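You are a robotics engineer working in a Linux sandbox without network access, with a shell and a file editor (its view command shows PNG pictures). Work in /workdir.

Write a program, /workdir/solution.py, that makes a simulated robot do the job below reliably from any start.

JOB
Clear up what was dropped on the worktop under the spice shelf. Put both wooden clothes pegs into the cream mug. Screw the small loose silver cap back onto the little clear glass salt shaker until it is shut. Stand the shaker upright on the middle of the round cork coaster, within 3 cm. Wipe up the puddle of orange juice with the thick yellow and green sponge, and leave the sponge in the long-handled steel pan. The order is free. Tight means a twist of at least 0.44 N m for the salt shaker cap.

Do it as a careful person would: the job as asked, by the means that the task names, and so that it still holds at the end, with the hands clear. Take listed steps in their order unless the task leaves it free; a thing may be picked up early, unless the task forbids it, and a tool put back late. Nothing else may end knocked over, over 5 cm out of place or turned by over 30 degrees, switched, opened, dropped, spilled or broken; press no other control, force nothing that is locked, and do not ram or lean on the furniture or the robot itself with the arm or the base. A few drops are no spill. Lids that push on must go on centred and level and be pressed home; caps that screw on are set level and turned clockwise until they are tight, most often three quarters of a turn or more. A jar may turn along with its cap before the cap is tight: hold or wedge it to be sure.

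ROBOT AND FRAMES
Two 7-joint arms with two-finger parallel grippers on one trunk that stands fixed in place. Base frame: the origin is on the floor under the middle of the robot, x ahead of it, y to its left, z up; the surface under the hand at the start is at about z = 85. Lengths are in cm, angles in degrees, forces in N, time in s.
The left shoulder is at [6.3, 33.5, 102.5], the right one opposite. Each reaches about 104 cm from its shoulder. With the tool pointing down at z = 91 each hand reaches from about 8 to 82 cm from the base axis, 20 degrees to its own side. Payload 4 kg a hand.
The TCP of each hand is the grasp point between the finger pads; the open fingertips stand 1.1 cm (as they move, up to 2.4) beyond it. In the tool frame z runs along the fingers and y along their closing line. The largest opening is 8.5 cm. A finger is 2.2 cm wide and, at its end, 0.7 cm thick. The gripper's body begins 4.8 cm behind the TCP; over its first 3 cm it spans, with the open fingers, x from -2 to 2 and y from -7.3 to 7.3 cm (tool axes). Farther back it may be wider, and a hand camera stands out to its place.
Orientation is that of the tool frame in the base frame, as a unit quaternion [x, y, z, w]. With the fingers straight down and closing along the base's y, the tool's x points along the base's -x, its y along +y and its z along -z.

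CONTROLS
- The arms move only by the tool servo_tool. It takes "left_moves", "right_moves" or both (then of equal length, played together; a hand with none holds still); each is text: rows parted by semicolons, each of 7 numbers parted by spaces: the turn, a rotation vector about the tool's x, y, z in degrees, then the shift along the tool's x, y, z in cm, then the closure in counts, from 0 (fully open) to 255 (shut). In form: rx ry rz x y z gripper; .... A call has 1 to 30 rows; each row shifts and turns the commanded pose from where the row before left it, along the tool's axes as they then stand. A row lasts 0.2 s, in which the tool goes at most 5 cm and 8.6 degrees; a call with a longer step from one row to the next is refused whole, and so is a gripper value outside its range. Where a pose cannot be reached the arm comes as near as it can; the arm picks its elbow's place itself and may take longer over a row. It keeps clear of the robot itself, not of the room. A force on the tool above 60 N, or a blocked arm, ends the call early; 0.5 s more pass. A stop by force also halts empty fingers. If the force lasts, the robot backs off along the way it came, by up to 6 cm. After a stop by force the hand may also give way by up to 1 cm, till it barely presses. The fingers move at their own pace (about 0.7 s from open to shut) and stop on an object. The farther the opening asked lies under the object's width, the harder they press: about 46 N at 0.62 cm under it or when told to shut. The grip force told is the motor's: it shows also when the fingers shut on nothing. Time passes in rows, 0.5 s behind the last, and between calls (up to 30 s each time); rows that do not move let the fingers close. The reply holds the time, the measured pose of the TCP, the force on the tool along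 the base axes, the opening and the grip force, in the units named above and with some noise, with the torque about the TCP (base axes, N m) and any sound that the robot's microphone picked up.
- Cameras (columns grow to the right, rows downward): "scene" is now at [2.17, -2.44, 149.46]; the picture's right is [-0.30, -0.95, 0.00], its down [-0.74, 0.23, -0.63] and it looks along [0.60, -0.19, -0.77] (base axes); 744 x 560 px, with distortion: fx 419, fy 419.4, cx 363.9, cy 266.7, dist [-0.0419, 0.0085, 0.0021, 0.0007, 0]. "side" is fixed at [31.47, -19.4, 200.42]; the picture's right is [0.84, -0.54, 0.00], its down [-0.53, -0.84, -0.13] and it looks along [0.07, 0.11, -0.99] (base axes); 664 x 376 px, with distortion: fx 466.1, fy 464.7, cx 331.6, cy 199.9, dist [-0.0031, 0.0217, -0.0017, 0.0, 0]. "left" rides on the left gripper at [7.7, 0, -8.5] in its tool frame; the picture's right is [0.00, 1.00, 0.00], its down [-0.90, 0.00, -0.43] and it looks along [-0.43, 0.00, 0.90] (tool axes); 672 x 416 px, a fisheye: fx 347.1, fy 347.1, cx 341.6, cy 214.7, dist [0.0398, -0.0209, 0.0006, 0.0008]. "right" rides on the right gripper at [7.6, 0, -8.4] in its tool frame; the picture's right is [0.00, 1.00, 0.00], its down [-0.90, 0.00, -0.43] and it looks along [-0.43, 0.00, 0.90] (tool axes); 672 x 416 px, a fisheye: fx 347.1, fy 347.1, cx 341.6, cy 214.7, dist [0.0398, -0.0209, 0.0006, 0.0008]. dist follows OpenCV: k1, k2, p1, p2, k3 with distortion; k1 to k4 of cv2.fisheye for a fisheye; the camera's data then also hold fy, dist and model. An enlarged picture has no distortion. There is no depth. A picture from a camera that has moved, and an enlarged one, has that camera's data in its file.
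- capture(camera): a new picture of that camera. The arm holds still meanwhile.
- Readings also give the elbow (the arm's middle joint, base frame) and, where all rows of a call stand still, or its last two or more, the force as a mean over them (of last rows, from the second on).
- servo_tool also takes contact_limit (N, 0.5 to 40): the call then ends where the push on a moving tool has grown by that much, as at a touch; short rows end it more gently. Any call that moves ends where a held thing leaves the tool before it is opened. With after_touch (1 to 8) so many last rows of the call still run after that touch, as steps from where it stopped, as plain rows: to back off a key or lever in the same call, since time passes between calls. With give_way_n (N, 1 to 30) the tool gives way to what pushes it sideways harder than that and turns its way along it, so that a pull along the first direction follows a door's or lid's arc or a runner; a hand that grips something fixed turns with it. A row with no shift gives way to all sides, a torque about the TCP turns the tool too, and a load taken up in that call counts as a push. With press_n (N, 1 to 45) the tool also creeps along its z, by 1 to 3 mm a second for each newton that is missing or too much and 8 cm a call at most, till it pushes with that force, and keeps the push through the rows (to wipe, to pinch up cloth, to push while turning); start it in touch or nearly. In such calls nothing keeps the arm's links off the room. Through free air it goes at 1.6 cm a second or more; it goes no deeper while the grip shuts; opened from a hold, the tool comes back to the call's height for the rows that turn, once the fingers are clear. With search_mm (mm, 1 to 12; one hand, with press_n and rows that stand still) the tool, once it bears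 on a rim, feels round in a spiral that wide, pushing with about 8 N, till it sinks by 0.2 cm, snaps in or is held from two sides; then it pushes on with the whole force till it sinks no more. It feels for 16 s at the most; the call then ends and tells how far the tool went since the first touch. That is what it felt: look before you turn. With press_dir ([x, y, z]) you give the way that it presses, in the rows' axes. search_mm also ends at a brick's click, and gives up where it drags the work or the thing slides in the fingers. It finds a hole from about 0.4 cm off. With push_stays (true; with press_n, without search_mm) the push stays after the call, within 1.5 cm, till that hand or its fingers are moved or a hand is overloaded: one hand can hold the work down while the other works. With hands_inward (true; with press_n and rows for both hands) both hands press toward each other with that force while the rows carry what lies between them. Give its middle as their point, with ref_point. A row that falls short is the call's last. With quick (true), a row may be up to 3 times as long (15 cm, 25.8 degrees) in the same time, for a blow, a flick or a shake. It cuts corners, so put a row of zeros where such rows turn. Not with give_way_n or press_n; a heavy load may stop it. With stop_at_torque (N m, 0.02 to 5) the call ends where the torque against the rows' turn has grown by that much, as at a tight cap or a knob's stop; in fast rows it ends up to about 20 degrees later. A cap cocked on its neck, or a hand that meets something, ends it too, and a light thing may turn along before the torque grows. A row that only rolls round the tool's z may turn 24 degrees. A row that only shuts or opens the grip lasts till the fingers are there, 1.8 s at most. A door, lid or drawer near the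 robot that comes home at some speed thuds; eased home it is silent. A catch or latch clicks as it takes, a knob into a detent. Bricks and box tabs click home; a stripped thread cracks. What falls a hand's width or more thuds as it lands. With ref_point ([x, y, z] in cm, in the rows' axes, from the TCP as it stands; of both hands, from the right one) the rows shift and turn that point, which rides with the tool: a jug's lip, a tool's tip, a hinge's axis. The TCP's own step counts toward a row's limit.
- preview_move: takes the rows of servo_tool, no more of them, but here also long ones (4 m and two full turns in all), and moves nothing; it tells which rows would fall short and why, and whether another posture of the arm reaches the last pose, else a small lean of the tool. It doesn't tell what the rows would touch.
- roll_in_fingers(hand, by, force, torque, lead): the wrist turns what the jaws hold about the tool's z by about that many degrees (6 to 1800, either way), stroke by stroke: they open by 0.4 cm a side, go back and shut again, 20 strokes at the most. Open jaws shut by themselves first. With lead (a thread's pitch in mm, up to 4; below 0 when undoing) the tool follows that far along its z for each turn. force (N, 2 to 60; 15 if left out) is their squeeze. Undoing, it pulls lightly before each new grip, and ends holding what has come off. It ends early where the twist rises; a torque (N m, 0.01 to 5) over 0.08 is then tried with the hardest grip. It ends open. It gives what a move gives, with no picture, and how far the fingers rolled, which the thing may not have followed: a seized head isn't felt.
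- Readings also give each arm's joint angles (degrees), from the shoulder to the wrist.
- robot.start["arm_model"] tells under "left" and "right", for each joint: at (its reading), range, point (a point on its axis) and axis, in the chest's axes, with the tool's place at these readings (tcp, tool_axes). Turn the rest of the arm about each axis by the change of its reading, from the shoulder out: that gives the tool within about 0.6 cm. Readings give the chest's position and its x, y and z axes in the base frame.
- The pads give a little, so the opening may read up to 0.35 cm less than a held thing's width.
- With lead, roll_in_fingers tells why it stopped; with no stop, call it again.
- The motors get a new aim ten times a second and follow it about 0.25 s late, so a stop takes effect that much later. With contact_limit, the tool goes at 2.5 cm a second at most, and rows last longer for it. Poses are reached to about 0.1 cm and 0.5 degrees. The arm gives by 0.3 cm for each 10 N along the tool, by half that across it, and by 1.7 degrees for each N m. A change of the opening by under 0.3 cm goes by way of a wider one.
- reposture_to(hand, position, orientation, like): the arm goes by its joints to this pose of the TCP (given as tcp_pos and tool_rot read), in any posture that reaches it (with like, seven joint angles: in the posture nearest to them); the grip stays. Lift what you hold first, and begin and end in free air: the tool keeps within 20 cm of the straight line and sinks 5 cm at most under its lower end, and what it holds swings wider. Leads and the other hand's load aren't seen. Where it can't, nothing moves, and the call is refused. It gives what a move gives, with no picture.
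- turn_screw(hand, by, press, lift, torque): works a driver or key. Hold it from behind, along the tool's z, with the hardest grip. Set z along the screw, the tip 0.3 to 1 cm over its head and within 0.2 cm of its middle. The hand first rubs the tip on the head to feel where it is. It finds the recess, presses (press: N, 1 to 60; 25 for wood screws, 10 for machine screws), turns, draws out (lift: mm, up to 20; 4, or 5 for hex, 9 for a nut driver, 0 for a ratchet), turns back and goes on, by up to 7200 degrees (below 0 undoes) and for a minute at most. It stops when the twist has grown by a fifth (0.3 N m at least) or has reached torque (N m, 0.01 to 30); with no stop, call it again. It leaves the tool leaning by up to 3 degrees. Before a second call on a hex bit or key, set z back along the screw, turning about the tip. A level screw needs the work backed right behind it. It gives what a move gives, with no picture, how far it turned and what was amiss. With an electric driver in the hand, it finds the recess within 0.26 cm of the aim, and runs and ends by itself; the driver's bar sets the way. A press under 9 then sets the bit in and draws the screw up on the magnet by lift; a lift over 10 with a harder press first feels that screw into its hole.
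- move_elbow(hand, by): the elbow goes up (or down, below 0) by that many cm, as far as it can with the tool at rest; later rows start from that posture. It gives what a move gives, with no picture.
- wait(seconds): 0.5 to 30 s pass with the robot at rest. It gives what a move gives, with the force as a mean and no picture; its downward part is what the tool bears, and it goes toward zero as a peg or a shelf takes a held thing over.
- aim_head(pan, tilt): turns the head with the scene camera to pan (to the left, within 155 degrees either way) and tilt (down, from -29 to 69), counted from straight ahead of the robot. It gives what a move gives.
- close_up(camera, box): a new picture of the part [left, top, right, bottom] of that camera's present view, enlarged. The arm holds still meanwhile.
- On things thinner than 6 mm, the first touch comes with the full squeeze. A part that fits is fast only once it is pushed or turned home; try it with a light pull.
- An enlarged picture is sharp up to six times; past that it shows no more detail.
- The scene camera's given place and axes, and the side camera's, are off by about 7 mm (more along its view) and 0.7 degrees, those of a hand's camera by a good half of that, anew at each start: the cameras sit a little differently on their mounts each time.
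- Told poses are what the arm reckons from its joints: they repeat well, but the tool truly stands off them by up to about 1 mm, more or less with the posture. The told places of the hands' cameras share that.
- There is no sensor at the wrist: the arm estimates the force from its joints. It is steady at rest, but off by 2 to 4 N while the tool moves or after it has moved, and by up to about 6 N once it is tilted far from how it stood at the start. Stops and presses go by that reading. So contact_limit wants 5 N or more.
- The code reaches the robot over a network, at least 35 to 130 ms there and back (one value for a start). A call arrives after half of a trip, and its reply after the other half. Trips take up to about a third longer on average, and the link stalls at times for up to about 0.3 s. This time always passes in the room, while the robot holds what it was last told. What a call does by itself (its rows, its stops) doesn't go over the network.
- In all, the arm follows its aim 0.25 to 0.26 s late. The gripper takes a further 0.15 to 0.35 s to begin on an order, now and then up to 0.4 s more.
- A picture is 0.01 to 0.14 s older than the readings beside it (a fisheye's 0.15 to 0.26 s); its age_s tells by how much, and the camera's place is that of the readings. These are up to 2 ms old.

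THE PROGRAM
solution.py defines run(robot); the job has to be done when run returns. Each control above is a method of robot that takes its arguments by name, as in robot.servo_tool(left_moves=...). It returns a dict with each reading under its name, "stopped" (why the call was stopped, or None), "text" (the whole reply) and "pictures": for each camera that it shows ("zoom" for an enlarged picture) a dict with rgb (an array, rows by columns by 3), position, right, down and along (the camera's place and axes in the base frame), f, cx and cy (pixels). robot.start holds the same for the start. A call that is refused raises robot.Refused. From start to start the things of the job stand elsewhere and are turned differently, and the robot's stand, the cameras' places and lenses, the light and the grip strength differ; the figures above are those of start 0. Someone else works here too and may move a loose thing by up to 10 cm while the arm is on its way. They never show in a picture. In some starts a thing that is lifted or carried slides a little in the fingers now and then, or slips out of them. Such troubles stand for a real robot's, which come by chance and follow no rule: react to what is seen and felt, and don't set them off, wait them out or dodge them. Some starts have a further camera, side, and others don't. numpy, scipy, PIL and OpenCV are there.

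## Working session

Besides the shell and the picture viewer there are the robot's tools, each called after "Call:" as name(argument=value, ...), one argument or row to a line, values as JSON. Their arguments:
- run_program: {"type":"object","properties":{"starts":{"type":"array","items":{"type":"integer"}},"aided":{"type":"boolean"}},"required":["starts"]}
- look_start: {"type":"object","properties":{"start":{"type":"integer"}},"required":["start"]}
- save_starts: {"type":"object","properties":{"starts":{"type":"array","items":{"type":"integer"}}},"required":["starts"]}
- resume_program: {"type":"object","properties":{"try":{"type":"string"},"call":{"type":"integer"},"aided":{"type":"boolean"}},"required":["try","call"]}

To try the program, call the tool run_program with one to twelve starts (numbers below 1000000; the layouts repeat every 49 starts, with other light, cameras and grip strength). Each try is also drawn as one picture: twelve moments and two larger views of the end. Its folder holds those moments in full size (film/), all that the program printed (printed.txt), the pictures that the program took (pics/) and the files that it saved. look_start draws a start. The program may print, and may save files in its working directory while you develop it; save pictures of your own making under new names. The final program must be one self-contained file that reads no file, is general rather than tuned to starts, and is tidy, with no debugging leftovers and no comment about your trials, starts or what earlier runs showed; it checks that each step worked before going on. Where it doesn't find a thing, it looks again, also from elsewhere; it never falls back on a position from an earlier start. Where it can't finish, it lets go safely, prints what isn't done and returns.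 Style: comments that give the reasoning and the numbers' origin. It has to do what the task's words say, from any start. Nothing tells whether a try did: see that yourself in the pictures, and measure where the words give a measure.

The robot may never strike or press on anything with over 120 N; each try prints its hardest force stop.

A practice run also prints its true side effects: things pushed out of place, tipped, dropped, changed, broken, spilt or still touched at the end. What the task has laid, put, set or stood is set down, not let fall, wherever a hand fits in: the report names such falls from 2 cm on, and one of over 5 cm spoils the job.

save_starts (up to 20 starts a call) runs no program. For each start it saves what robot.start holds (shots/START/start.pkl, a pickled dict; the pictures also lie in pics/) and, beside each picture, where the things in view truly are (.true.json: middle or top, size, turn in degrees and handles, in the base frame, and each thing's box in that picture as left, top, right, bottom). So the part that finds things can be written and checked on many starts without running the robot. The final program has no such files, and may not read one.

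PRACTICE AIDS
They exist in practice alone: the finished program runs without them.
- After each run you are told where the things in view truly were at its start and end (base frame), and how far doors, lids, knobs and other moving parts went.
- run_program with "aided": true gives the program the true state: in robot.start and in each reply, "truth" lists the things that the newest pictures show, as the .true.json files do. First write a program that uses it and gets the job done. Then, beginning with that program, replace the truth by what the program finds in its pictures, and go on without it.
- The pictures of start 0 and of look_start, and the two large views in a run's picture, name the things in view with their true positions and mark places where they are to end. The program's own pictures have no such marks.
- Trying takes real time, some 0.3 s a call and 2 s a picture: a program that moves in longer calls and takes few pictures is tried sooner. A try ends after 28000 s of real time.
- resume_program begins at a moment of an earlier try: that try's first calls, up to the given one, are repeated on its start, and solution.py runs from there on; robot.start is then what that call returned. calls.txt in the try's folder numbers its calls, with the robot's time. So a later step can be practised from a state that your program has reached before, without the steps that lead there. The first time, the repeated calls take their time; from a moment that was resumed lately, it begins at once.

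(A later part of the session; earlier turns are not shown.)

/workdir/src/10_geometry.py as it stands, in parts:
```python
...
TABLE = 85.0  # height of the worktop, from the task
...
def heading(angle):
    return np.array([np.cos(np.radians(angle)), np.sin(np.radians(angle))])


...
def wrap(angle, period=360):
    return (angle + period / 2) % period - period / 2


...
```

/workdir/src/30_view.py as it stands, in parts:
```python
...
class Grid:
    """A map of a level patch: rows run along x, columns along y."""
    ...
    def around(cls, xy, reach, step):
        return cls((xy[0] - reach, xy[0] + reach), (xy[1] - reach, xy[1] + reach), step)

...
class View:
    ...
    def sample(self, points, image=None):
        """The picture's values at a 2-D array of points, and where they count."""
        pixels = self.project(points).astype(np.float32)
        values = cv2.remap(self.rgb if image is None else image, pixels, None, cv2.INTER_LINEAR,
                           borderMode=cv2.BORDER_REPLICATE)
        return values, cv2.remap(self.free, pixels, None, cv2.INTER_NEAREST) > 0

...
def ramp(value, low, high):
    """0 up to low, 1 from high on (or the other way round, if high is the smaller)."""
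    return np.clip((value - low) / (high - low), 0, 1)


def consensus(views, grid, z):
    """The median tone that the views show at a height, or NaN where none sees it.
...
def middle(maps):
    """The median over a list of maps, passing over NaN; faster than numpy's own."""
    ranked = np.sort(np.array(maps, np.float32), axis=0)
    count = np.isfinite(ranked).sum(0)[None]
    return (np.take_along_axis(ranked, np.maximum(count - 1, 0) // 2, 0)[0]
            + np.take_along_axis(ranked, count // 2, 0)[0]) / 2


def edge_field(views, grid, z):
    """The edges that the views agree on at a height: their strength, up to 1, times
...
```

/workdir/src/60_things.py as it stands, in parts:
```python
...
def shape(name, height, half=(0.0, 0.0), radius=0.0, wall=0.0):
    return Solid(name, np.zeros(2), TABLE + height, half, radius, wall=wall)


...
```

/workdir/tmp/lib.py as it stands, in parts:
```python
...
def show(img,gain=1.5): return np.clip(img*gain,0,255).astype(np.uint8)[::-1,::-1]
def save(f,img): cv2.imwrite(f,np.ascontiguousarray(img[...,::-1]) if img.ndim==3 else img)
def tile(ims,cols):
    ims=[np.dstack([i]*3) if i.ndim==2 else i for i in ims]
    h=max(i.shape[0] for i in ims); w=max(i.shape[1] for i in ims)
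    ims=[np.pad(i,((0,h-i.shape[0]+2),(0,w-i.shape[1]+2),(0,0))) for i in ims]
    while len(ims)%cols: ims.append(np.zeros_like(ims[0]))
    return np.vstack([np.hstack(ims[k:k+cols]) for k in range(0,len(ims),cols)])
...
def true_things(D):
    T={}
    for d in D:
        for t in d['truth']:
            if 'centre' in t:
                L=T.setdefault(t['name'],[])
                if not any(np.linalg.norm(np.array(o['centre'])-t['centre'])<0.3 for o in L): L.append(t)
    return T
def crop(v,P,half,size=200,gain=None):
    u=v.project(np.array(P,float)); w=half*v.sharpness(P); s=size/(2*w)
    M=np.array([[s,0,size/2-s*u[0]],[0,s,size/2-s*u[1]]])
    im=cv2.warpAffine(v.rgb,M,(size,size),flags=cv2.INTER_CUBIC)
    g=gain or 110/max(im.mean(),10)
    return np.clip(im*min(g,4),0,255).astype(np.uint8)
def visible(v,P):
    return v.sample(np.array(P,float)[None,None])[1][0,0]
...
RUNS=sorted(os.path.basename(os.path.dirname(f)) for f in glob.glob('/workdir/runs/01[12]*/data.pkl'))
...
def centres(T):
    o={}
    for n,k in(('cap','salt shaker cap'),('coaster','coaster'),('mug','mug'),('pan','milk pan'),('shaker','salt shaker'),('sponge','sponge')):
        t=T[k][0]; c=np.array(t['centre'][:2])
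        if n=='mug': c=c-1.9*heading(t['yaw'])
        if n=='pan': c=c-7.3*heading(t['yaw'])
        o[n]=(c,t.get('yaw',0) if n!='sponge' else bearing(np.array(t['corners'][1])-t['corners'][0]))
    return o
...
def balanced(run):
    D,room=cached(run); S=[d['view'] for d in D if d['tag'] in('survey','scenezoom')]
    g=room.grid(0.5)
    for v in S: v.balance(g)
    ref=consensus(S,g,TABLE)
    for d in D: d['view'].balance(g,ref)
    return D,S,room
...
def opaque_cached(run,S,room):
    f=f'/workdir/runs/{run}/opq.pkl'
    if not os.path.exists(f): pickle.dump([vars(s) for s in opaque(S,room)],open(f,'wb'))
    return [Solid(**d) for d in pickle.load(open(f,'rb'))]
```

View /workdir/start0/pics/000_scene.png

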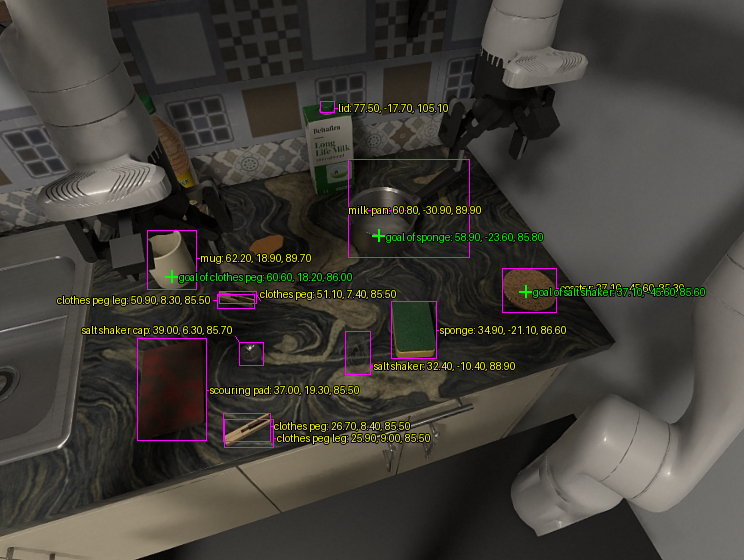

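```bash
cd /workdir && ls shots | tr '\n' ' '; cat tmp/tab.py; python3 tmp/tab.py 2>&1 | head -60; cat shots/0/pics/*scene*.true.json | head -c 3500
```

```text
0 1 10 11 12 13 14 15 16 17 18 19 2 20 21 22 23 24 25 26 27 28 29 3 4 5 6 7 8 9 import pickle,cv2,numpy as np,sys,json,glob,os
def truth(i):
    T={}
    for f in glob.glob(f'shots/{i}/pics/*.true.json'):
        for t in json.load(open(f))['things']:
            if 'centre' not in t: continue
            T.setdefault(t['name'],{})[tuple(t['centre'])]=t
    return {k:list(v.values()) for k,v in T.items()}
if __name__=='__main__':
  names=set()
  for i in sorted(int(x) for x in os.listdir('shots')):
    T=truth(i); names|=set(T)
    def f(n,yaw=False):
        o=[]
        for t in T.get(n,[]):
            o.append('%.0f,%.0f'%tuple(t['centre'][:2])+('@%d'%t['yaw'] if yaw else ''))
        return ' '.join(o)
    print(i,'| peg',f('clothes peg',1),'| mug',f('mug',1),'| sh',f('salt shaker'),'| cap',f('salt shaker cap'),'| co',f('coaster'),'| sp',f('sponge'),'| pan',f('milk pan',1),'| pad',f('scouring pad',1),'| lid',f('lid'))
  print(names)
0 | peg 27,8@103 51,7@57 | mug 62,19@23 | sh 32,-10 | cap 39,6 | co 37,-46 | sp 35,-21 | pan 61,-31@-73 | pad 37,19@-2 | lid 78,-18
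1 | peg 55,-5@137 30,-12@61 | mug 69,23@92 | sh 44,10 | cap 37,10 | co 44,-44 | sp 58,-23 | pan 75,-35@-83 | pad 35,23@-2 | lid 82,15 76,-14
2 | peg 54,18@-35 58,-9@166 | mug 68,29@-126 | sh 32,-4 | cap 39,7 | co  | sp 28,-30 | pan 62,-36@-93 | pad 37,20@-2 | lid 
3 | peg 36,2@-46 49,-23@115 | mug 57,22@66 | sh 25,3 | cap 31,10 | co 36,-30 | sp 35,-10 | pan 69,-29@4 | pad 29,23@-2 | lid 70,-14
4 | peg 58,8@-80 54,4@-107 | mug 52,22@158 | sh 46,10 | cap 38,10 | co 33,-29 | sp 52,-20 | pan 75,-43@-11 | pad 36,23@-2 | lid 
5 | peg 54,-5@-10 56,-16@-4 | mug 62,14@23 | sh 26,1 | cap 35,10 | co 39,-23 | sp 32,-10 | pan 65,-38@43 | pad 33,23@-2 | lid 78,15
6 | peg 52,13@-176 45,-22@-3 | mug 67,17@162 | sh 35,-5 | cap 41,10 | co 39,-43 | sp 48,-16 | pan 65,-28@-98 | pad 39,23@-2 | lid 82,15
7 | peg 41,2@-6 30,3@-103 | mug 58,24@168 | sh 41,7 | cap 35,10 | co 33,-22 | sp 31,-10 | pan 63,-37@-16 | pad 33,23@-2 | lid 73,-14 78,15
8 | peg 60,25@122 36,5@2 | mug 56,14@122 | sh 45,8 | cap 33,10 | co  | sp 30,-12 | pan 66,-35@7 | pad 31,23@-2 | lid 72,-14 78,15
9 | peg 32,-0@-80 34,-9@-118 | mug 56,24@7 | sh 41,-6 | cap 39,2 | co 31,-44 | sp 38,-22 | pan 63,-34@-80 | pad 37,15@-2 | lid 78,-22
10 | peg 69,12@142 70,-23@-66 | mug 56,12@12 | sh 27,-26 | cap 39,1 | co  | sp 34,-11 | pan 73,-43@39 | pad 37,14@-2 | lid 78,10
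11 | peg 61,10@34 31,-13@11 | mug 68,28@-169 | sh 39,-9 | cap 39,13 | co 35,-44 | sp 48,2 | pan 63,-25@-98 | pad 37,26@-2 | lid 78,-11
12 | peg 59,14@62 26,-28@131 | mug 47,2@-132 | sh 26,-18 | cap  | co 51,-18 | sp 40,-37 | pan 62,-44@-45 | pad  | lid 71,-19
13 | peg 64,-10@-35 35,-19@140 | mug 64,28@-65 | sh 32,5 | cap 39,6 | co  | sp 42,-6 | pan 63,-32@-98 | pad 37,19@-2 | lid 78,15
14 | peg 46,-4@-43 38,-4@-98 | mug 58,19@-61 | sh 29,-0 | cap 34,5 | co 38,-47 | sp 32,-17 | pan 57,-30@96 | pad 32,18@-2 | lid 
15 | peg 46,13@19 38,-18@-151 | mug 58,29@7 | sh 47,1 | cap 32,15 | co 32,-29 | sp 35,-5 | pan 56,-23@-98 | pad 30,28@-2 | lid 70,-9 78,20
16 | peg 51,3@71 73,-17@-148 | mug 66,14@159 | sh 60,-22 | cap 44,2 | co 39,-19 | sp 52,-17 | pan 71,-44@-21 | pad 42,15@-2 | lid 
17 | peg 40,13@56 52,6@-103 | mug 60,28@150 | sh 35,-6 | cap 32,10 | co  | sp 45,-6 | pan 61,-37@-2 | pad 30,23@-2 | lid 78,15
18 | peg 49,-4@55 32,-13@-80 | mug 62,17@67 | sh 31,-4 | cap 39,1 | co  | sp 29,-32 | pan 65,-46@-162 | pad 37,14@-2 | lid 
19 | peg 58,17@-125 32,-10@178 | mug 70,24@-145 | sh 42,-5 | cap 40,5 | co 36,-33 | sp 43,-18 | pan 70,-38@2 | pad 38,18@-2 | lid 78,-19
20 | peg 61,13@1 40,1@40 | mug 49,28@-126 | sh 51,10 | cap 34,15 | co  | sp 33,-10 | pan 62,-30@-101 | pad 32,28@-2 | lid 73,-9 78,20
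21 | peg 64,7@125 53,1@144 | mug 50,15@-46 | sh 26,5 | cap 34,5 | co 38,-44 | sp 32,-20 | pan 58,-33@-98 | pad 32,18@-2 | lid 78,10 72,-19
22 | peg 56,-14@137 62,-23@2 | mug 44,-4@-12 | sh 32,-30 | cap 32,5 | co 36,-46 | sp 34,-16 | pan 68,-35@10 | pad 30,18@-2 | lid 71,-19 78,10
23 | peg 39,-3@109 39,-32@90 | mug 61,17@2 | sh 28,8 | cap 34,5 | co  | sp 36,-15 | pan 60,-31@92 | pad 32,18@-2 | lid 70,13
24 | peg 33,-7@177 57,-5@21 | mug 59,20@169 | sh 36,3 | cap 40,10 | co 39,-31 | sp 55,-15 | pan 67,-39@-133 | pad 38,23@-2 | lid 79,-14
25 | peg 60,0@62 50,-29@178 | mug 80,23@-26 | sh 62,-14 | cap 46,5 | co 48,-38 | sp 44,-4 | pan 75,-44@-71 | pad 44,18@-2 | lid 
26 | peg 48,6@-105 58,-19@-91 | mug 54,18@-159 | sh 58,-9 | cap 39,8 | co 41,-27 | sp 35,-12 | pan 73,-43@-129 | pad 37,21@-2 | lid 
27 | peg 71,9@86 54,2@77 | mug 65,22@-167 | sh 37,7 | cap 39,12 | co 39,-25 | sp 32,-10 | pan 65,-30@-11 | pad 37,26@-2 | lid 
28 | peg 42,-11@131 37,2@3 | mug 63,21@0 | sh 26,6 | cap 39,7 | co 37,-41 | sp 30,-26 | pan 59,-21@-85 | pad 37,20@-2 | lid 78,-17
29 | peg 53,-6@87 49,-11@-113 | mug 47,29@-32 | sh 51,3 | cap 32,10 | co 36,-39 | sp 33,-11 | pan 65,-44@-9 | pad 30,23@-2 | lid 78,15 71,-14
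{'jar lid', 'salt shaker', 'lid', 'tea tin', 'spice jar', 'tap spout', 'milk pan', 'clothes peg', 'mug', 'salt shaker cap', 'scouring pad', 'clothes peg leg', 'long life milk carton', 'sponge', 'spice bottle', 'coaster', 'sunflower oil bottle'}
{"time_s": 0.0, "things": [{"name": "clothes peg", "centre": [26.7, 8.4, 85.5], "size": [7.2, 0.9, 1.0], "yaw": 103.0, "tilt": 0, "foot_top_z": [85.0, 86.0], "box": [223, 413, 270, 441]}, {"name": "mug", "centre": [62.2, 18.9, 89.7], "size": [11.6, 7.8, 9.5], "yaw": 23.0, "tilt": 0, "foot_top_z": [85.0, 94.5], "handles": [[67.2, 21.0, 90.5]], "box": [147, 230, 196, 289]}, {"name": "clothes peg", "centre": [51.1, 7.4, 85.5], "size": [7.2, 0.9, 1.0], "yaw": 57.0, "tilt": 0, "foot_top_z": [85.0, 86.0], "box": [219, 291, 256, 303]}, {"name": "salt shaker", "centre": [32.4, -10.4, 88.9], "size": [4.2, 4.2, 7.8], "yaw": 42.0, "tilt": 0, "foot_top_z": [85.0, 92.8], "box": [345, 331, 370, 374]}, {"name": "coaster", "top": [37.1, -45.6, 85.6], "size": [8.0, 8.0], "yaw": -62.0}, {"name": "sponge", "centre": [34.9, -21.1, 86.6], "corners": [[40.0, -19.3, 85.3], [31.3, -17.1, 86.7], [29.8, -22.9, 85.3], [38.5, -25.1, 85.3]], "top_z": 88.2, "box": [391, 301, 436, 358]}, {"name": "milk pan", "centre": [60.8, -30.9, 89.9], "size": [28.8, 14.5, 9.8], "yaw": -73.0, "tilt": 0, "foot_top_z": [85.0, 94.8], "handles": [[63.6, -38.9, 92.6]], "box": [348, 159, 469, 257]}, {"name": "salt shaker cap", "centre": [39.0, 6.3, 85.7], "size": [3.6, 3.6, 1.3], "yaw": -90.0, "tilt": 0, "foot_top_z": [85.0, 86.3], "box": [239, 342, 263, 365]}, {"name": "scouring pad", "centre": [37.0, 19.3, 85.5], "size": [15.0, 10.0, 0.9], "yaw": -2.0, "tilt": 0, "foot_top_z": [85.0, 85.9], "box": [137, 338, 206, 440]}, {"name": "clothes peg leg", "centre": [25.9, 9.0, 85.5], "moves":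 "turns", "axis": [0.0, 0.0, 1.0], "pivot": [26.4, 8.7, 85.5], "now": -0.0, "shut_open": [0.0, 11.0], "box": [224, 419, 273, 447]}, {"name": "clothes peg leg", "centre": [50.9, 8.3, 85.5], "moves": "turns", "axis": [0.0, 0.0, 1.0], "pivot": [51.1, 7.7, 85.5], "now": -0.0, "shut_open": [0.0, 11.0], "box": [217, 294, 254, 308]}, {"name": "coaster", "centre": [37.1, -45.6, 85.3], "size": [10.0, 10.0, 0.6], "yaw": -62.0, "tilt": 0, "foot_top_z": [85.0, 85.6], "box": [502, 268, 556, 312]}, {"name": "spice jar", "centre": [69.7, -25.0, 137.2], "size": [5.7, 5.7, 6.4], "yaw": -50.0, "tilt": 0, "foot_top_z": [134.0, 140.4]}, {"name": "spice jar", "centre": [68.7, -16.0, 137.2], "size": [5.7, 5.7, 6.4], "yaw": -90.0, "tilt": 0, "foot_top_z": [134.0, 140.4]}, {"name": "tea tin", "centre": [71.7, -39.0, 139.6], "size": [7.4, 7.4, 11.3], "yaw": -82.0, "tilt": 0, "foot_top_z": [134.0, 145.3]}, {"name": "lid", "centre": [77.5, -17.7, 105.1], "size": [2.7, 2.7, 1.1], "yaw": -90.0, "tilt": 0, "foot_top_z": [104.5, 105.6], "box": [320, 101, 334, 112]}]}
```

```bash
cd /workdir && cat > tmp/t16.py <<'EOF'
from lib import *
ims=[]
for run in RUNS[:6]:
    D,S,room=balanced(run); T=true_things(D)
    print(run,room,[ (k,T[k][0]['centre'],T[k][0]['size']) for k in ('sunflower oil bottle','long life milk carton') if k in T])
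    P=[room.back-7.5,room.side+69.7,93]
    V=[v for v in S if visible(v,P)]
    ims+= [crop(v,P,14,200) for v in V[:7]]+[np.zeros((200,200,3),np.uint8)]*(7-len(V[:7]))
save('/workdir/tmp/a.png',tile(ims,7))
EOF
cd tmp && python3 t16.py
```

```text
011_start0 Room(back=85.25, side=-54.75) [('sunflower oil bottle', [77.5, 15.0, 98.6], [8.0, 8.0, 27.3]), ('long life milk carton', [77.5, -17.7, 95.1], [9.0, 6.1, 20.3])]
011_start20 Room(back=85.0, side=-49.5) [('sunflower oil bottle', [77.5, 20.0, 98.6], [8.0, 8.0, 27.3]), ('long life milk carton', [72.9, -9.0, 95.1], [9.0, 6.1, 20.3])]
011_start9 Room(back=85.0, side=-59.5) [('sunflower oil bottle', [77.5, 10.0, 98.6], [8.0, 8.0, 27.3]), ('long life milk carton', [77.5, -22.4, 95.1], [9.0, 6.1, 20.3])]
012_start10 Room(back=85.0, side=-59.75) [('sunflower oil bottle', [77.5, 10.0, 98.6], [8.0, 8.0, 27.3]), ('long life milk carton', [77.5, -22.6, 95.1], [9.0, 6.1, 20.3])]
012_start12 Room(back=85.0, side=-59.5) [('sunflower oil bottle', [77.5, 10.0, 98.6], [8.0, 8.0, 27.3]), ('long life milk carton', [70.9, -19.0, 95.1], [9.0, 6.1, 20.3])]
012_start16 Room(back=89.75, side=-59.75) [('sunflower oil bottle', [82.5, 10.0, 98.6], [8.0, 8.0, 27.3]), ('long life milk carton', [82.5, -22.4, 95.1], [9.0, 6.1, 20.3])]
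```

View /workdir/tmp/a.png

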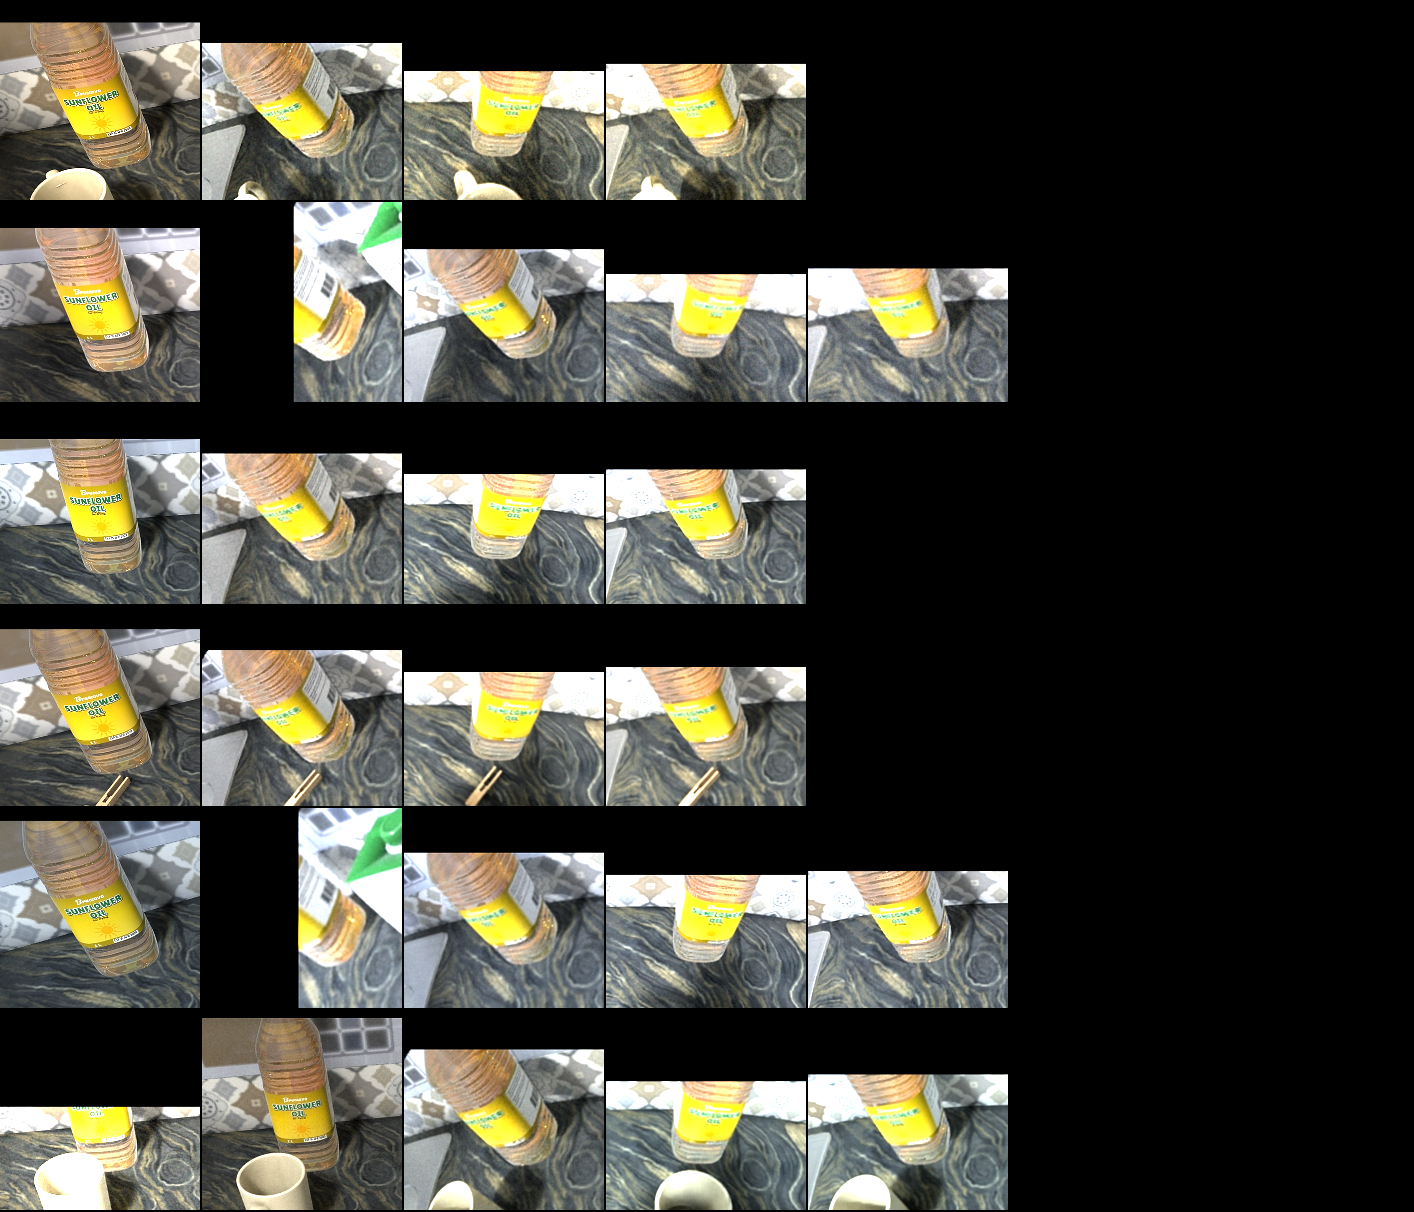

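```bash
cd /workdir && cat > tmp/t16.py <<'EOF'
from lib import *
ims=[]
for run in RUNS[:8]:
    D,S,room=balanced(run); T=true_things(D); C=centres(T)
    c=np.array(T['sunflower oil bottle'][0]['centre'][:2])
    g=Grid.around(c,9,0.1)
    def pic(t): return np.clip(np.nan_to_num(np.dstack([t[...,0]*300+128,t[...,1]*200+60,t[...,2]*60+100])),0,255).astype(np.uint8)[::-1,::-1]
    for h in (4,5,6):
        t=consensus(S,g,TABLE+h); f=ramp(t[...,1],0.55,0.9)
        row=f[:,80:100].mean(1); col=f[55:70].mean(0)
        if h==5: print(run,h,'front',g.x[np.argmax(row>0.4)]-c[0],'sides',g.y[np.argmax(col>0.4)]-c[1],g.y[len(col)-1-np.argmax(col[::-1]>0.4)]-c[1],t[62,90])
        ims.append(pic(t))
    g=Grid.around([room.back-22.3,room.side+54],9,0.1); ims.append(pic(consensus(S,g,TABLE)))
    g=Grid.around(C['mug'][0],9,0.1); ims.append(pic(consensus(S,g,TABLE+7.5)))
    g=Grid.around(C['pan'][0],23,23/90); ims.append(pic(consensus(S,g,TABLE+8)))
    e=edge_field(S,Grid.around(C['pan'][0],23,0.1),TABLE+8.5); ims.append(cv2.resize(show(np.nan_to_num(np.linalg.norm(e,axis=2))*255,1.3),(180,180),interpolation=cv2.INTER_AREA))
save('/workdir/tmp/a.png',tile(ims,7))
EOF
cd tmp && python3 t16.py
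```

```text
011_start0 5 front -2.9000000000003467 sides -2.9000000000000217 3.1999999999999567 [0.14 0.91 0.67]
011_start20 5 front -2.9000000000003467 sides -1.5000000000000284 3.2999999999999545 [0.14 0.82 0.62]
011_start9 5 front -2.8000000000003524 sides -0.3999999999999915 3.3000000000000114 [0.12 0.69 0.76]
012_start10 5 front -2.9000000000003467 sides -1.499999999999993 3.20000000000001 [0.14 0.91 0.8 ]
012_start12 5 front -2.9000000000003467 sides -1.699999999999994 3.20000000000001 [0.13 0.8  0.74]
012_start16 5 front -3.1000000000003354 sides -2.9999999999999947 3.20000000000001 [0.15 1.01 0.65]
012_start22 5 front -2.8000000000003524 sides -0.4999999999999929 3.1000000000000103 [0.12 0.7  0.73]
012_start25 5 front -2.600000000000364 sides 0.20000000000000817 3.1000000000000103 [0.09 0.38 0.71]
```

View /workdir/tmp/a.png

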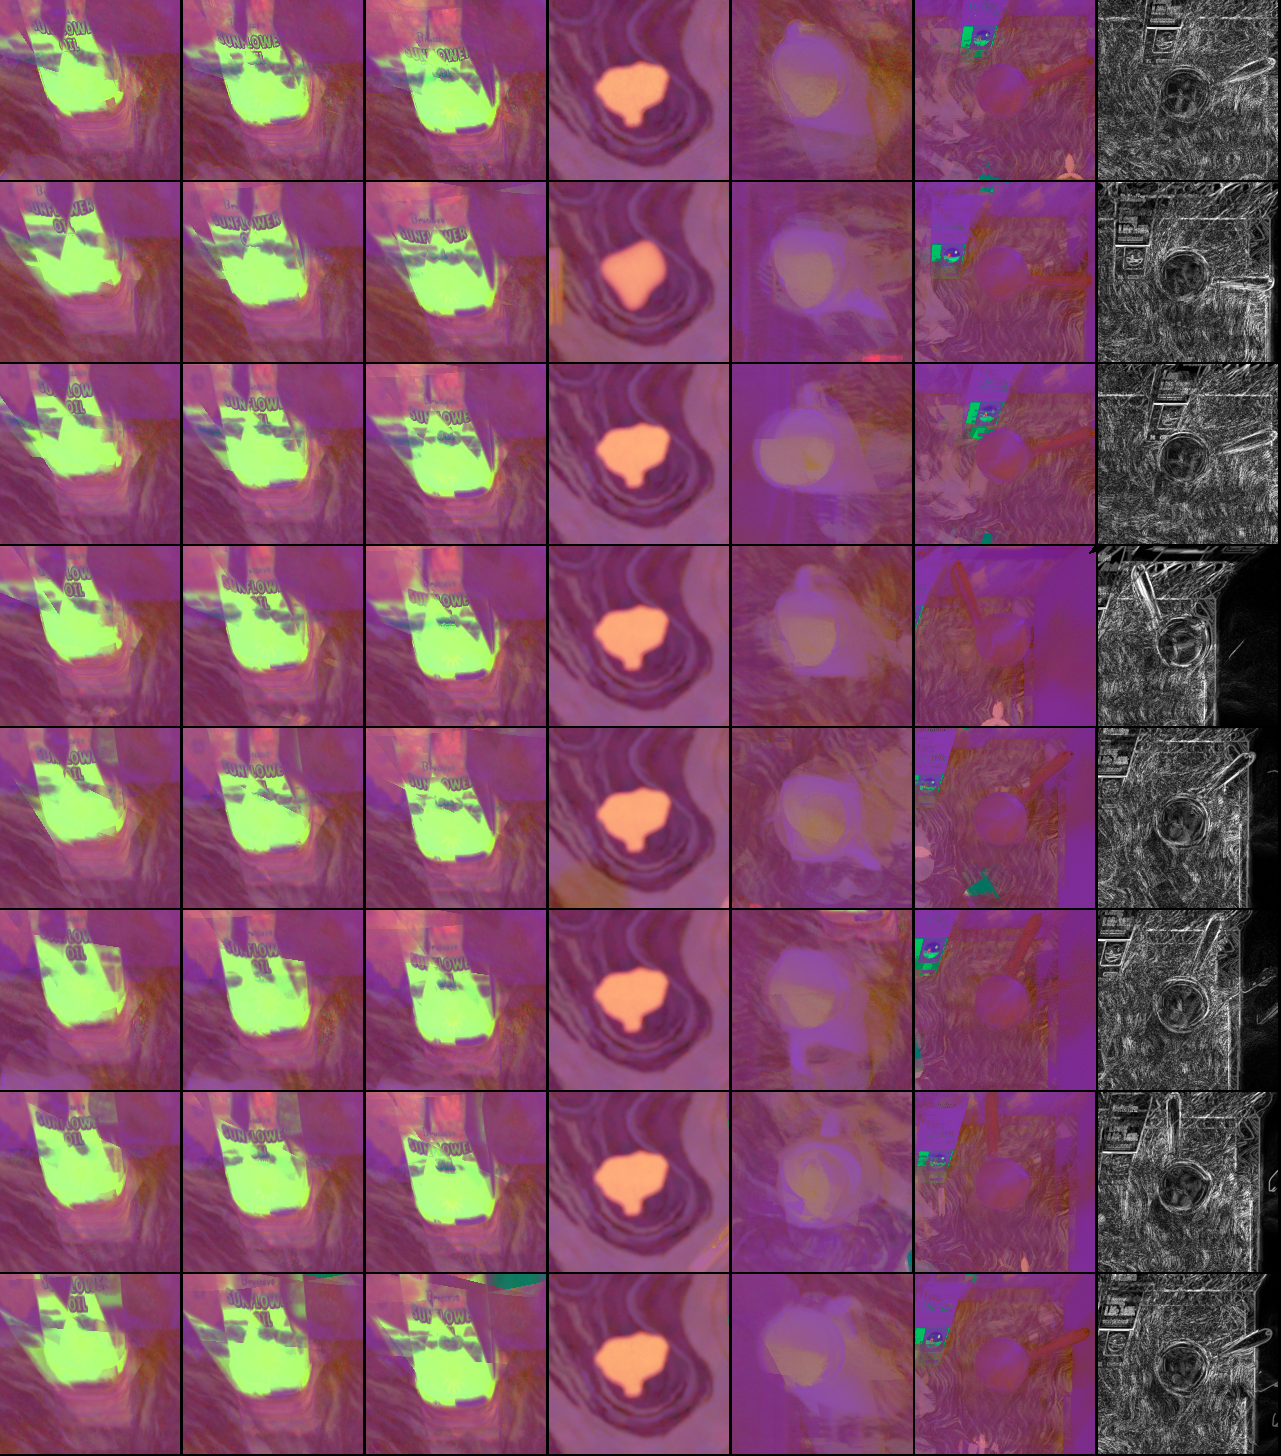

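```bash
cd /workdir && ls old; grep -n "" runs/010_start0/printed.txt | tail -30 | cut -c1-260; ls runs/010_start0 runs/009_start0; cat > tmp/t17.py <<'EOF'
from lib import *
for run in RUNS:
    D,S,room=balanced(run); T=true_things(D); C=centres(T)
    c,yaw=C['pan']; out=run[4:]
    r=np.arange(8,23,1.5); 
    for side in (0,):
        P=np.c_[c+r[:,None]*heading(yaw), 92.6+(r-8)*0.13][None]
        t=middle([np.where(v.sample(P)[1][...,None],v.sample(P,v.tone)[0],np.nan) for v in S])[0]
        print(out,'tint',t[:,0]-t[:,1]/2,'light',t[:,2].round(1))
EOF
cd tmp && python3 t17.py
```

```text
glass_sheen.py
kin0.py
22:go right 4 t 34.0 real 1.1 at [ 59.1   17.54 103.8 ] err [-0.03 -0.02 -0.15] [-0.3  0.4  0.2] q [25.3, 43.8, -50.4, 75.3, 76.1, 52.6, 110.1] F [-2.2, -4.6, -2.3] T [0.6, -0.56, 0.31] o 2.44 0.0  
23:    [{'centre': [26.7, 8.4, 85.5], 'yaw': 103.0, 'tilt': 0, 'foot_top_z': [85.0, 86.0]}, {'centre': [61.1, 18.4, 89.3], 'yaw': -103.0, 'tilt': 90, 'foot_top_z': [85.7, 92.9]}]
24:go right 14 t 37.5 real 2.1 at [ 37.89 -17.84 105.81] err [-0.11  0.16 -0.19] [ 0.3 -0.4 -0.1] q [-31.5, 19.3, -75.1, 96.1, 19.0, 78.9, 119.6] F [0.0, -1.4, -0.1] T [0.15, 0.03, 0.01] o 8.53 0.1  
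25:go left 15 t 41.0 real 2.6 at [ 27.01   9.91 104.95] err [ 0.01 -0.09 -0.05] [0.2 0.1 0.1] q [52.8, 1.4, 5.5, 104.6, -0.1, 74.2, 29.6] F [-0.2, -0.7, -0.3] T [0.03, 0.13, -0.02] o 3.88 0.0  
26:go left 9 t 43.4 real 1.5 at [26.36  8.93 87.63] err [0.06 0.03 0.03] [ 0.1 -0.1  0.1] q [54.6, 15.9, 6.0, 124.8, -2.3, 39.3, 29.9] F [0.3, -0.1, 0.3] T [0.1, 0.17, 0.08] o 3.88 0.0  
27:grip left 255 t 44.8 o 1.32 45.7 F [0.3, -0.4, -0.3] [26.36, 8.93, 87.65] 
28:go left 5 t 46.5 real 2.2 at [26.32  8.99 99.96] err [ 0.02  0.09 -0.04] [-0.   0.2  0.1] q [54.3, 4.2, 5.2, 111.3, -0.5, 64.6, 28.1] F [0.5, 1.0, -0.7] T [-0.15, 0.27, -0.04] o 1.32 46.0  
29:go left 8 t 48.6 real 3.1 at [ 45.06  20.01 103.98] err [ 0.06  0.01 -0.02] [-0.   0.2  0.1] q [33.0, 15.1, 19.5, 90.7, -5.3, 75.3, 64.1] F [0.9, 0.0, -0.7] T [-0.05, 0.28, -0.01] o 1.32 45.5  
30:go left 13 t 51.8 real 4.3 at [59.4  17.66 99.1 ] err [-0.1  -0.14  0.1 ] [-0.2 -0.3 -0. ] q [34.4, 22.9, 9.3, 96.6, 26.7, 42.2, 116.4] F [-0.3, 0.3, 1.9] T [-0.13, 0.07, -0.05] o 1.32 45.4  
31:grip left 170 t 52.9 o 2.84 0.1 F [1.4, -1.5, 1.0] [59.42, 17.62, 99.0] 
32:go left 2 t 53.9 real 0.6 at [ 59.49  17.83 104.08] err [-0.01  0.03  0.08] [-0.   0.2 -0.1] q [32.7, 20.2, 7.3, 90.3, 24.2, 50.8, 121.5] F [0.8, -0.3, -0.3] T [0.01, 0.21, 0.09] o 2.84 0.0  
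33:    [{'centre': [61.1, 17.8, 89.2], 'yaw': -24.0, 'tilt': 61, 'foot_top_z': [85.8, 92.6]}, {'centre': [62.2, 19.0, 89.3], 'yaw': -142.0, 'tilt': 76, 'foot_top_z': [85.7, 92.9]}]
34:go left 10 t 56.6 real 1.8 at [ 36.01  30.08 109.93] err [ 0.01  0.08 -0.07] [-0.1 -0.1 -0.3] q [14.2, -1.8, 8.6, 98.5, 0.2, 83.2, 154.6] F [-0.4, -0.1, -0.9] T [0.2, 0.09, 0.01] o 8.53 0.1  
35:go right 5 t 58.1 real 1.2 at [ 34.84 -21.17  97.98] err [-0.06 -0.07 -0.02] [ 0.1 -0.1 -0.1] q [-38.9, 18.6, -76.0, 112.8, 20.2, 63.8, 120.4] F [1.7, -2.0, 0.4] T [0.14, 0.15, -0.08] o 8.53 0.0  
36:go right 5 t 59.7 real 1.4 at [ 34.98 -21.07  88.58] err [ 0.08  0.03 -0.02] [ 0.1 -0.  -0.1] q [-24.5, 27.5, -62.2, 122.8, 33.0, 48.4, 107.9] F [0.0, -1.8, -0.5] T [0.37, -0.02, -0.01] o 8.53 0.0  
37:grip right 95 t 61.0 o 5.4 3.8 F [-0.5, -2.3, 2.5] [34.99, -21.06, 88.68] 
38:grip right 115 t 62.5 o 4.56 6.3 F [-0.5, -1.8, 4.2] [35.01, -21.03, 88.74] 
39:grip right 135 t 63.6 o 3.92 7.7 F [-0.4, -2.0, 6.0] [34.98, -21.02, 88.87] 
40:go right 4 t 65.0 real 3.2 at [ 34.85 -21.17  97.71] err [-0.05 -0.07 -0.29] [ 0.4  0.2 -0. ] q [-37.6, 18.8, -74.8, 112.9, 20.4, 63.7, 120.1] F [-1.4, -2.4, -1.4] T [0.33, -0.34, 0.06] o 3.88 5.6  
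41:    [{'centre': [34.8, -21.2, 94.9], 'top_z': 96.8}]
42:go right 4 t 66.5 real 3.1 at [ 45.08 -21.06 101.02] err [ 0.08 -0.06  0.02] [-0.   0.2  0.1] q [-33.3, 24.4, -72.8, 102.1, 32.2, 65.4, 131.2] F [-1.4, -1.4, -0.9] T [-0.02, -0.43, 0.04] o 3.88 5.7  
43:go right 5 t 68.1 real 3.8 at [ 57.5  -23.51 100.11] err [0.   0.09 0.11] [ 0.2 -0.   0.3] q [-28.0, 32.1, -63.7, 94.7, 45.3, 57.9, 132.1] F [-3.4, -2.8, -1.5] T [0.34, -0.61, 0.21] o 3.88 5.7  
44:    [{'centre': [60.8, -30.9, 89.9], 'yaw': -73.0, 'tilt': 0, 'foot_top_z': [85.0, 94.8]}]
45:go right 3 t 69.4 real 2.8 at [ 58.9  -23.63  94.05] err [ 0.   -0.03  0.05] [-0.1 -0.3 -0.1] q [-18.1, 47.9, -58.3, 75.1, 40.5, 78.0, 140.8] F [-0.8, -0.8, 0.4] T [-0.03, -0.08, 0.16] o 3.88 6.2  
46:go right 24 t 73.6 real 10.8 at [ 58.97 -23.62  89.64] err [ 0.07 -0.02  2.64] [-0.1 -0.1 -0.1] q [-18.3, 51.3, -57.6, 78.6, 43.5, 73.3, 138.4] F [-1.1, -3.1, 2.0] T [0.38, -0.16, -0.07] o 3.92 6.4 stopped in row 18 (right hand): the force on the tool chang
47:    [{'centre': [58.9, -23.7, 87.2], 'top_z': 88.8}]
48:grip right 60 t 74.8 o 6.52 0.1 F [-1.1, -2.3, -0.5] [58.95, -23.64, 89.54] 
49:    [{'centre': [58.9, -23.6, 87.1], 'top_z': 88.7}]
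50:go right 2 t 75.8 real 2.9 at [ 58.87 -23.62  95.01] err [-0.03 -0.02  0.01] [-0.1 -0.1 -0.1] q [-18.3, 47.8, -59.3, 74.0, 40.5, 79.7, 141.0] F [0.2, -2.4, -0.4] T [0.21, -0.16, -0.06] o 6.52 0.0  
51:go right 3 t 77.0 real 4.0 at [ 54.95 -23.68 102.  ] err [-0.05 -0.08  0.  ] [-0.2 -0.   0.1] q [-31.3, 28.1, -66.7, 96.7, 42.2, 59.0, 132.9] F [-0.8, -0.8, -2.1] T [-0.04, -0.19, 0.12] o 6.52 0.1  
runs/009_start0:
calls.txt
film
film.png
pics
printed.txt
solution.py

runs/010_start0:
calls.txt
film
film.png
pics
printed.txt
solution.py
start0 tint [0.03 0.09 0.08 0.07 0.04 0.06 0.04 0.06 0.04 0.08] light [-0.5 -0.4 -0.5 -0.5 -0.5 -0.4 -0.5 -0.4 -0.4 -1.8]
start20 tint [0.06 0.08 0.08 0.08 0.08 0.03 0.08 0.06 0.06 0.02] light [ 0.  -0.5 -0.7 -0.7 -0.6 -0.5 -0.8 -0.6 -0.6  0.1]
start9 tint [0.05 0.07 0.06 0.07 0.07 0.07 0.08 0.08 0.07 0.07] light [-0.4 -0.5 -0.5 -0.5 -0.5 -0.5 -0.5 -0.4 -0.4 -0.4]
start10 tint [0.02 0.02 0.03 0.04 0.05 0.08 0.09 0.08 0.06 0.06] light [-0.3  0.  -0.2  0.1 -0.5 -0.6 -0.6 -0.6 -0.6 -0.5]
start12 tint [ 0.06  0.06  0.06  0.05  0.06  0.04  0.01  0.04  0.06 -0.03] light [-0.4 -0.5 -0.4 -0.4 -0.4 -0.4 -0.4 -0.4 -0.5 -1.1]
start16 tint [-0.    0.01  0.09  0.06  0.09  0.02  0.11  0.08  0.08  0.03] light [-0.6 -0.6 -0.5 -0.5 -0.6 -0.6 -0.6 -0.5 -0.6 -1.5]
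start22 tint [0.   0.01 0.03 0.03 0.05 0.04 0.06 0.07 0.08 0.06] light [-0.3 -0.3 -0.5 -0.6 -0.6 -0.6 -0.6 -0.5 -0.5 -1.1]
start25 tint [ 0.05  0.07  0.06  0.05  0.07  0.07  0.08  0.07  0.1  -0.01] light [-0.5 -0.6 -0.6 -0.6 -0.6 -0.5 -0.5 -0.6 -0.8 -1.4]
start26 tint [0.02 0.03 0.08 0.06 0.09 0.09 0.02 0.09 0.08 0.05] light [-0.2  0.4 -0.1 -0.6 -0.6 -0.6 -0.8 -0.8 -0.6 -1.1]
start3 tint [ 0.02  0.02  0.01  0.06  0.08  0.01  0.01  0.07  0.11 -0.2 ] light [-0.3 -0.3 -0.5 -0.6 -0.5 -0.5 -0.5 -0.5 -0.5 -1.3]
start4 tint [0.02 0.07 0.08 0.06 0.07 0.08 0.07 0.06 0.07 0.07] light [-0.6 -0.6 -0.7 -0.6 -0.7 -0.6 -0.6 -0.6 -0.5 -1.5]
```

```bash
cd /workdir && cat > tmp/t17.py <<'EOF'
from lib import *
HANDLES = {"mug": ((4.7, 7.6), (6.4, 7.4), 0.55), "pan": ((12.0, 8.1), (20.5, 9.3), 1.1)}
def handle(solid, views):
    near, far, half = HANDLES[solid.name]
    angles = np.arange(0, 360, 3)
    reach, height = np.linspace(near, far, 8).T
    offsets = half*np.array([-2.4,-1.7, -0.5, 0, 0.5, 1.7,2.4])
    flat = solid.xy + heading(angles).T[:, None, None] * reach[:, None] + heading(angles + 90).T[:, None, None] * offsets[:, None, None]
    points = np.concatenate([flat, np.broadcast_to(TABLE + height[:, None], flat.shape[:-1] + (1,))], -1).reshape(len(angles), -1, 3)
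    votes=[]
    for view in views:
        tone, seen = view.sample(points, view.tone)
        red, yellow, light = np.moveaxis(tone, -1, 0)
        field = ramp(light,0,1.2)*ramp(red-yellow/2,-0.06,-0.02) if solid.name=='mug' else ramp(red-yellow/2,0.02,0.06)*ramp(light,-0.1,-0.4)
        f=np.where(seen,field,np.nan).reshape(len(angles),7,8).mean(2)
        votes.append(f[:,2:5].mean(1)-np.maximum(f[:,:2].mean(1),f[:,5:].mean(1)))
    votes=np.array(votes); sc=np.nansum(votes,0)/np.maximum(np.isfinite(votes).sum(0),1)
    k=np.argmax(sc); return angles[k],sc[k],sc[np.abs(wrap(angles-angles[k]))>20].max()
for run in RUNS:
    D,S,room=balanced(run); T=true_things(D); C=centres(T); F={s.name:s for s in opaque_cached(run,S,room)}
    out=run[4:]
    for n,tag in(('mug','hover mug'),('pan','hover milk pan')):
        for V in (S,[d['view'] for d in D if d['tag'] in (tag,'park')]):
            a,s,s2=handle(F[n],V); out+=' | %s err %d %.2f/%.2f'%(n,wrap(a-C[n][1]),s,s2)
    print(out)
EOF
cd tmp && python3 t17.py
```

```text
start0 | mug err 4 0.10/0.01 | mug err 1 0.42/0.06 | pan err 1 0.42/0.04 | pan err 1 0.41/0.06
start20 | mug err -3 0.53/0.04 | mug err -3 0.55/0.08 | pan err 2 0.28/0.04 | pan err 44 0.11/0.10
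start9 | mug err 5 0.26/0.05 | mug err 2 0.46/0.03 | pan err 2 0.35/0.01 | pan err -1 0.29/0.09
start10 | mug err 6 0.22/-0.00 | mug err 3 0.34/0.02 | pan err 3 0.30/0.05 | pan err 0 0.36/0.10
start12 | mug err 0 0.51/0.06 | mug err 0 0.42/0.07 | pan err 0 0.76/0.06 | pan err 171 0.06/0.05
start16 | mug err -3 0.38/0.02 | mug err 0 0.60/0.06 | pan err 3 0.55/0.07 | pan err -135 0.14/0.11
start22 | mug err 0 0.31/0.03 | mug err 42 0.18/0.14 | pan err 2 0.50/0.03 | pan err 2 0.55/0.10
start25 | mug err 8 0.13/0.05 | mug err 5 0.08/0.03 | pan err -1 0.76/0.03 | pan err 2 0.49/0.08
start26 | mug err -3 0.26/0.02 | mug err -3 0.28/0.05 | pan err 0 0.50/0.04 | pan err -150 0.09/0.06
start3 | mug err 0 0.17/0.00 | mug err 3 0.36/0.07 | pan err 2 0.36/0.10 | pan err 2 0.44/0.11
start4 | mug err -5 0.33/0.01 | mug err -2 0.32/0.04 | pan err 2 0.69/0.02 | pan err 2 0.81/0.05
```

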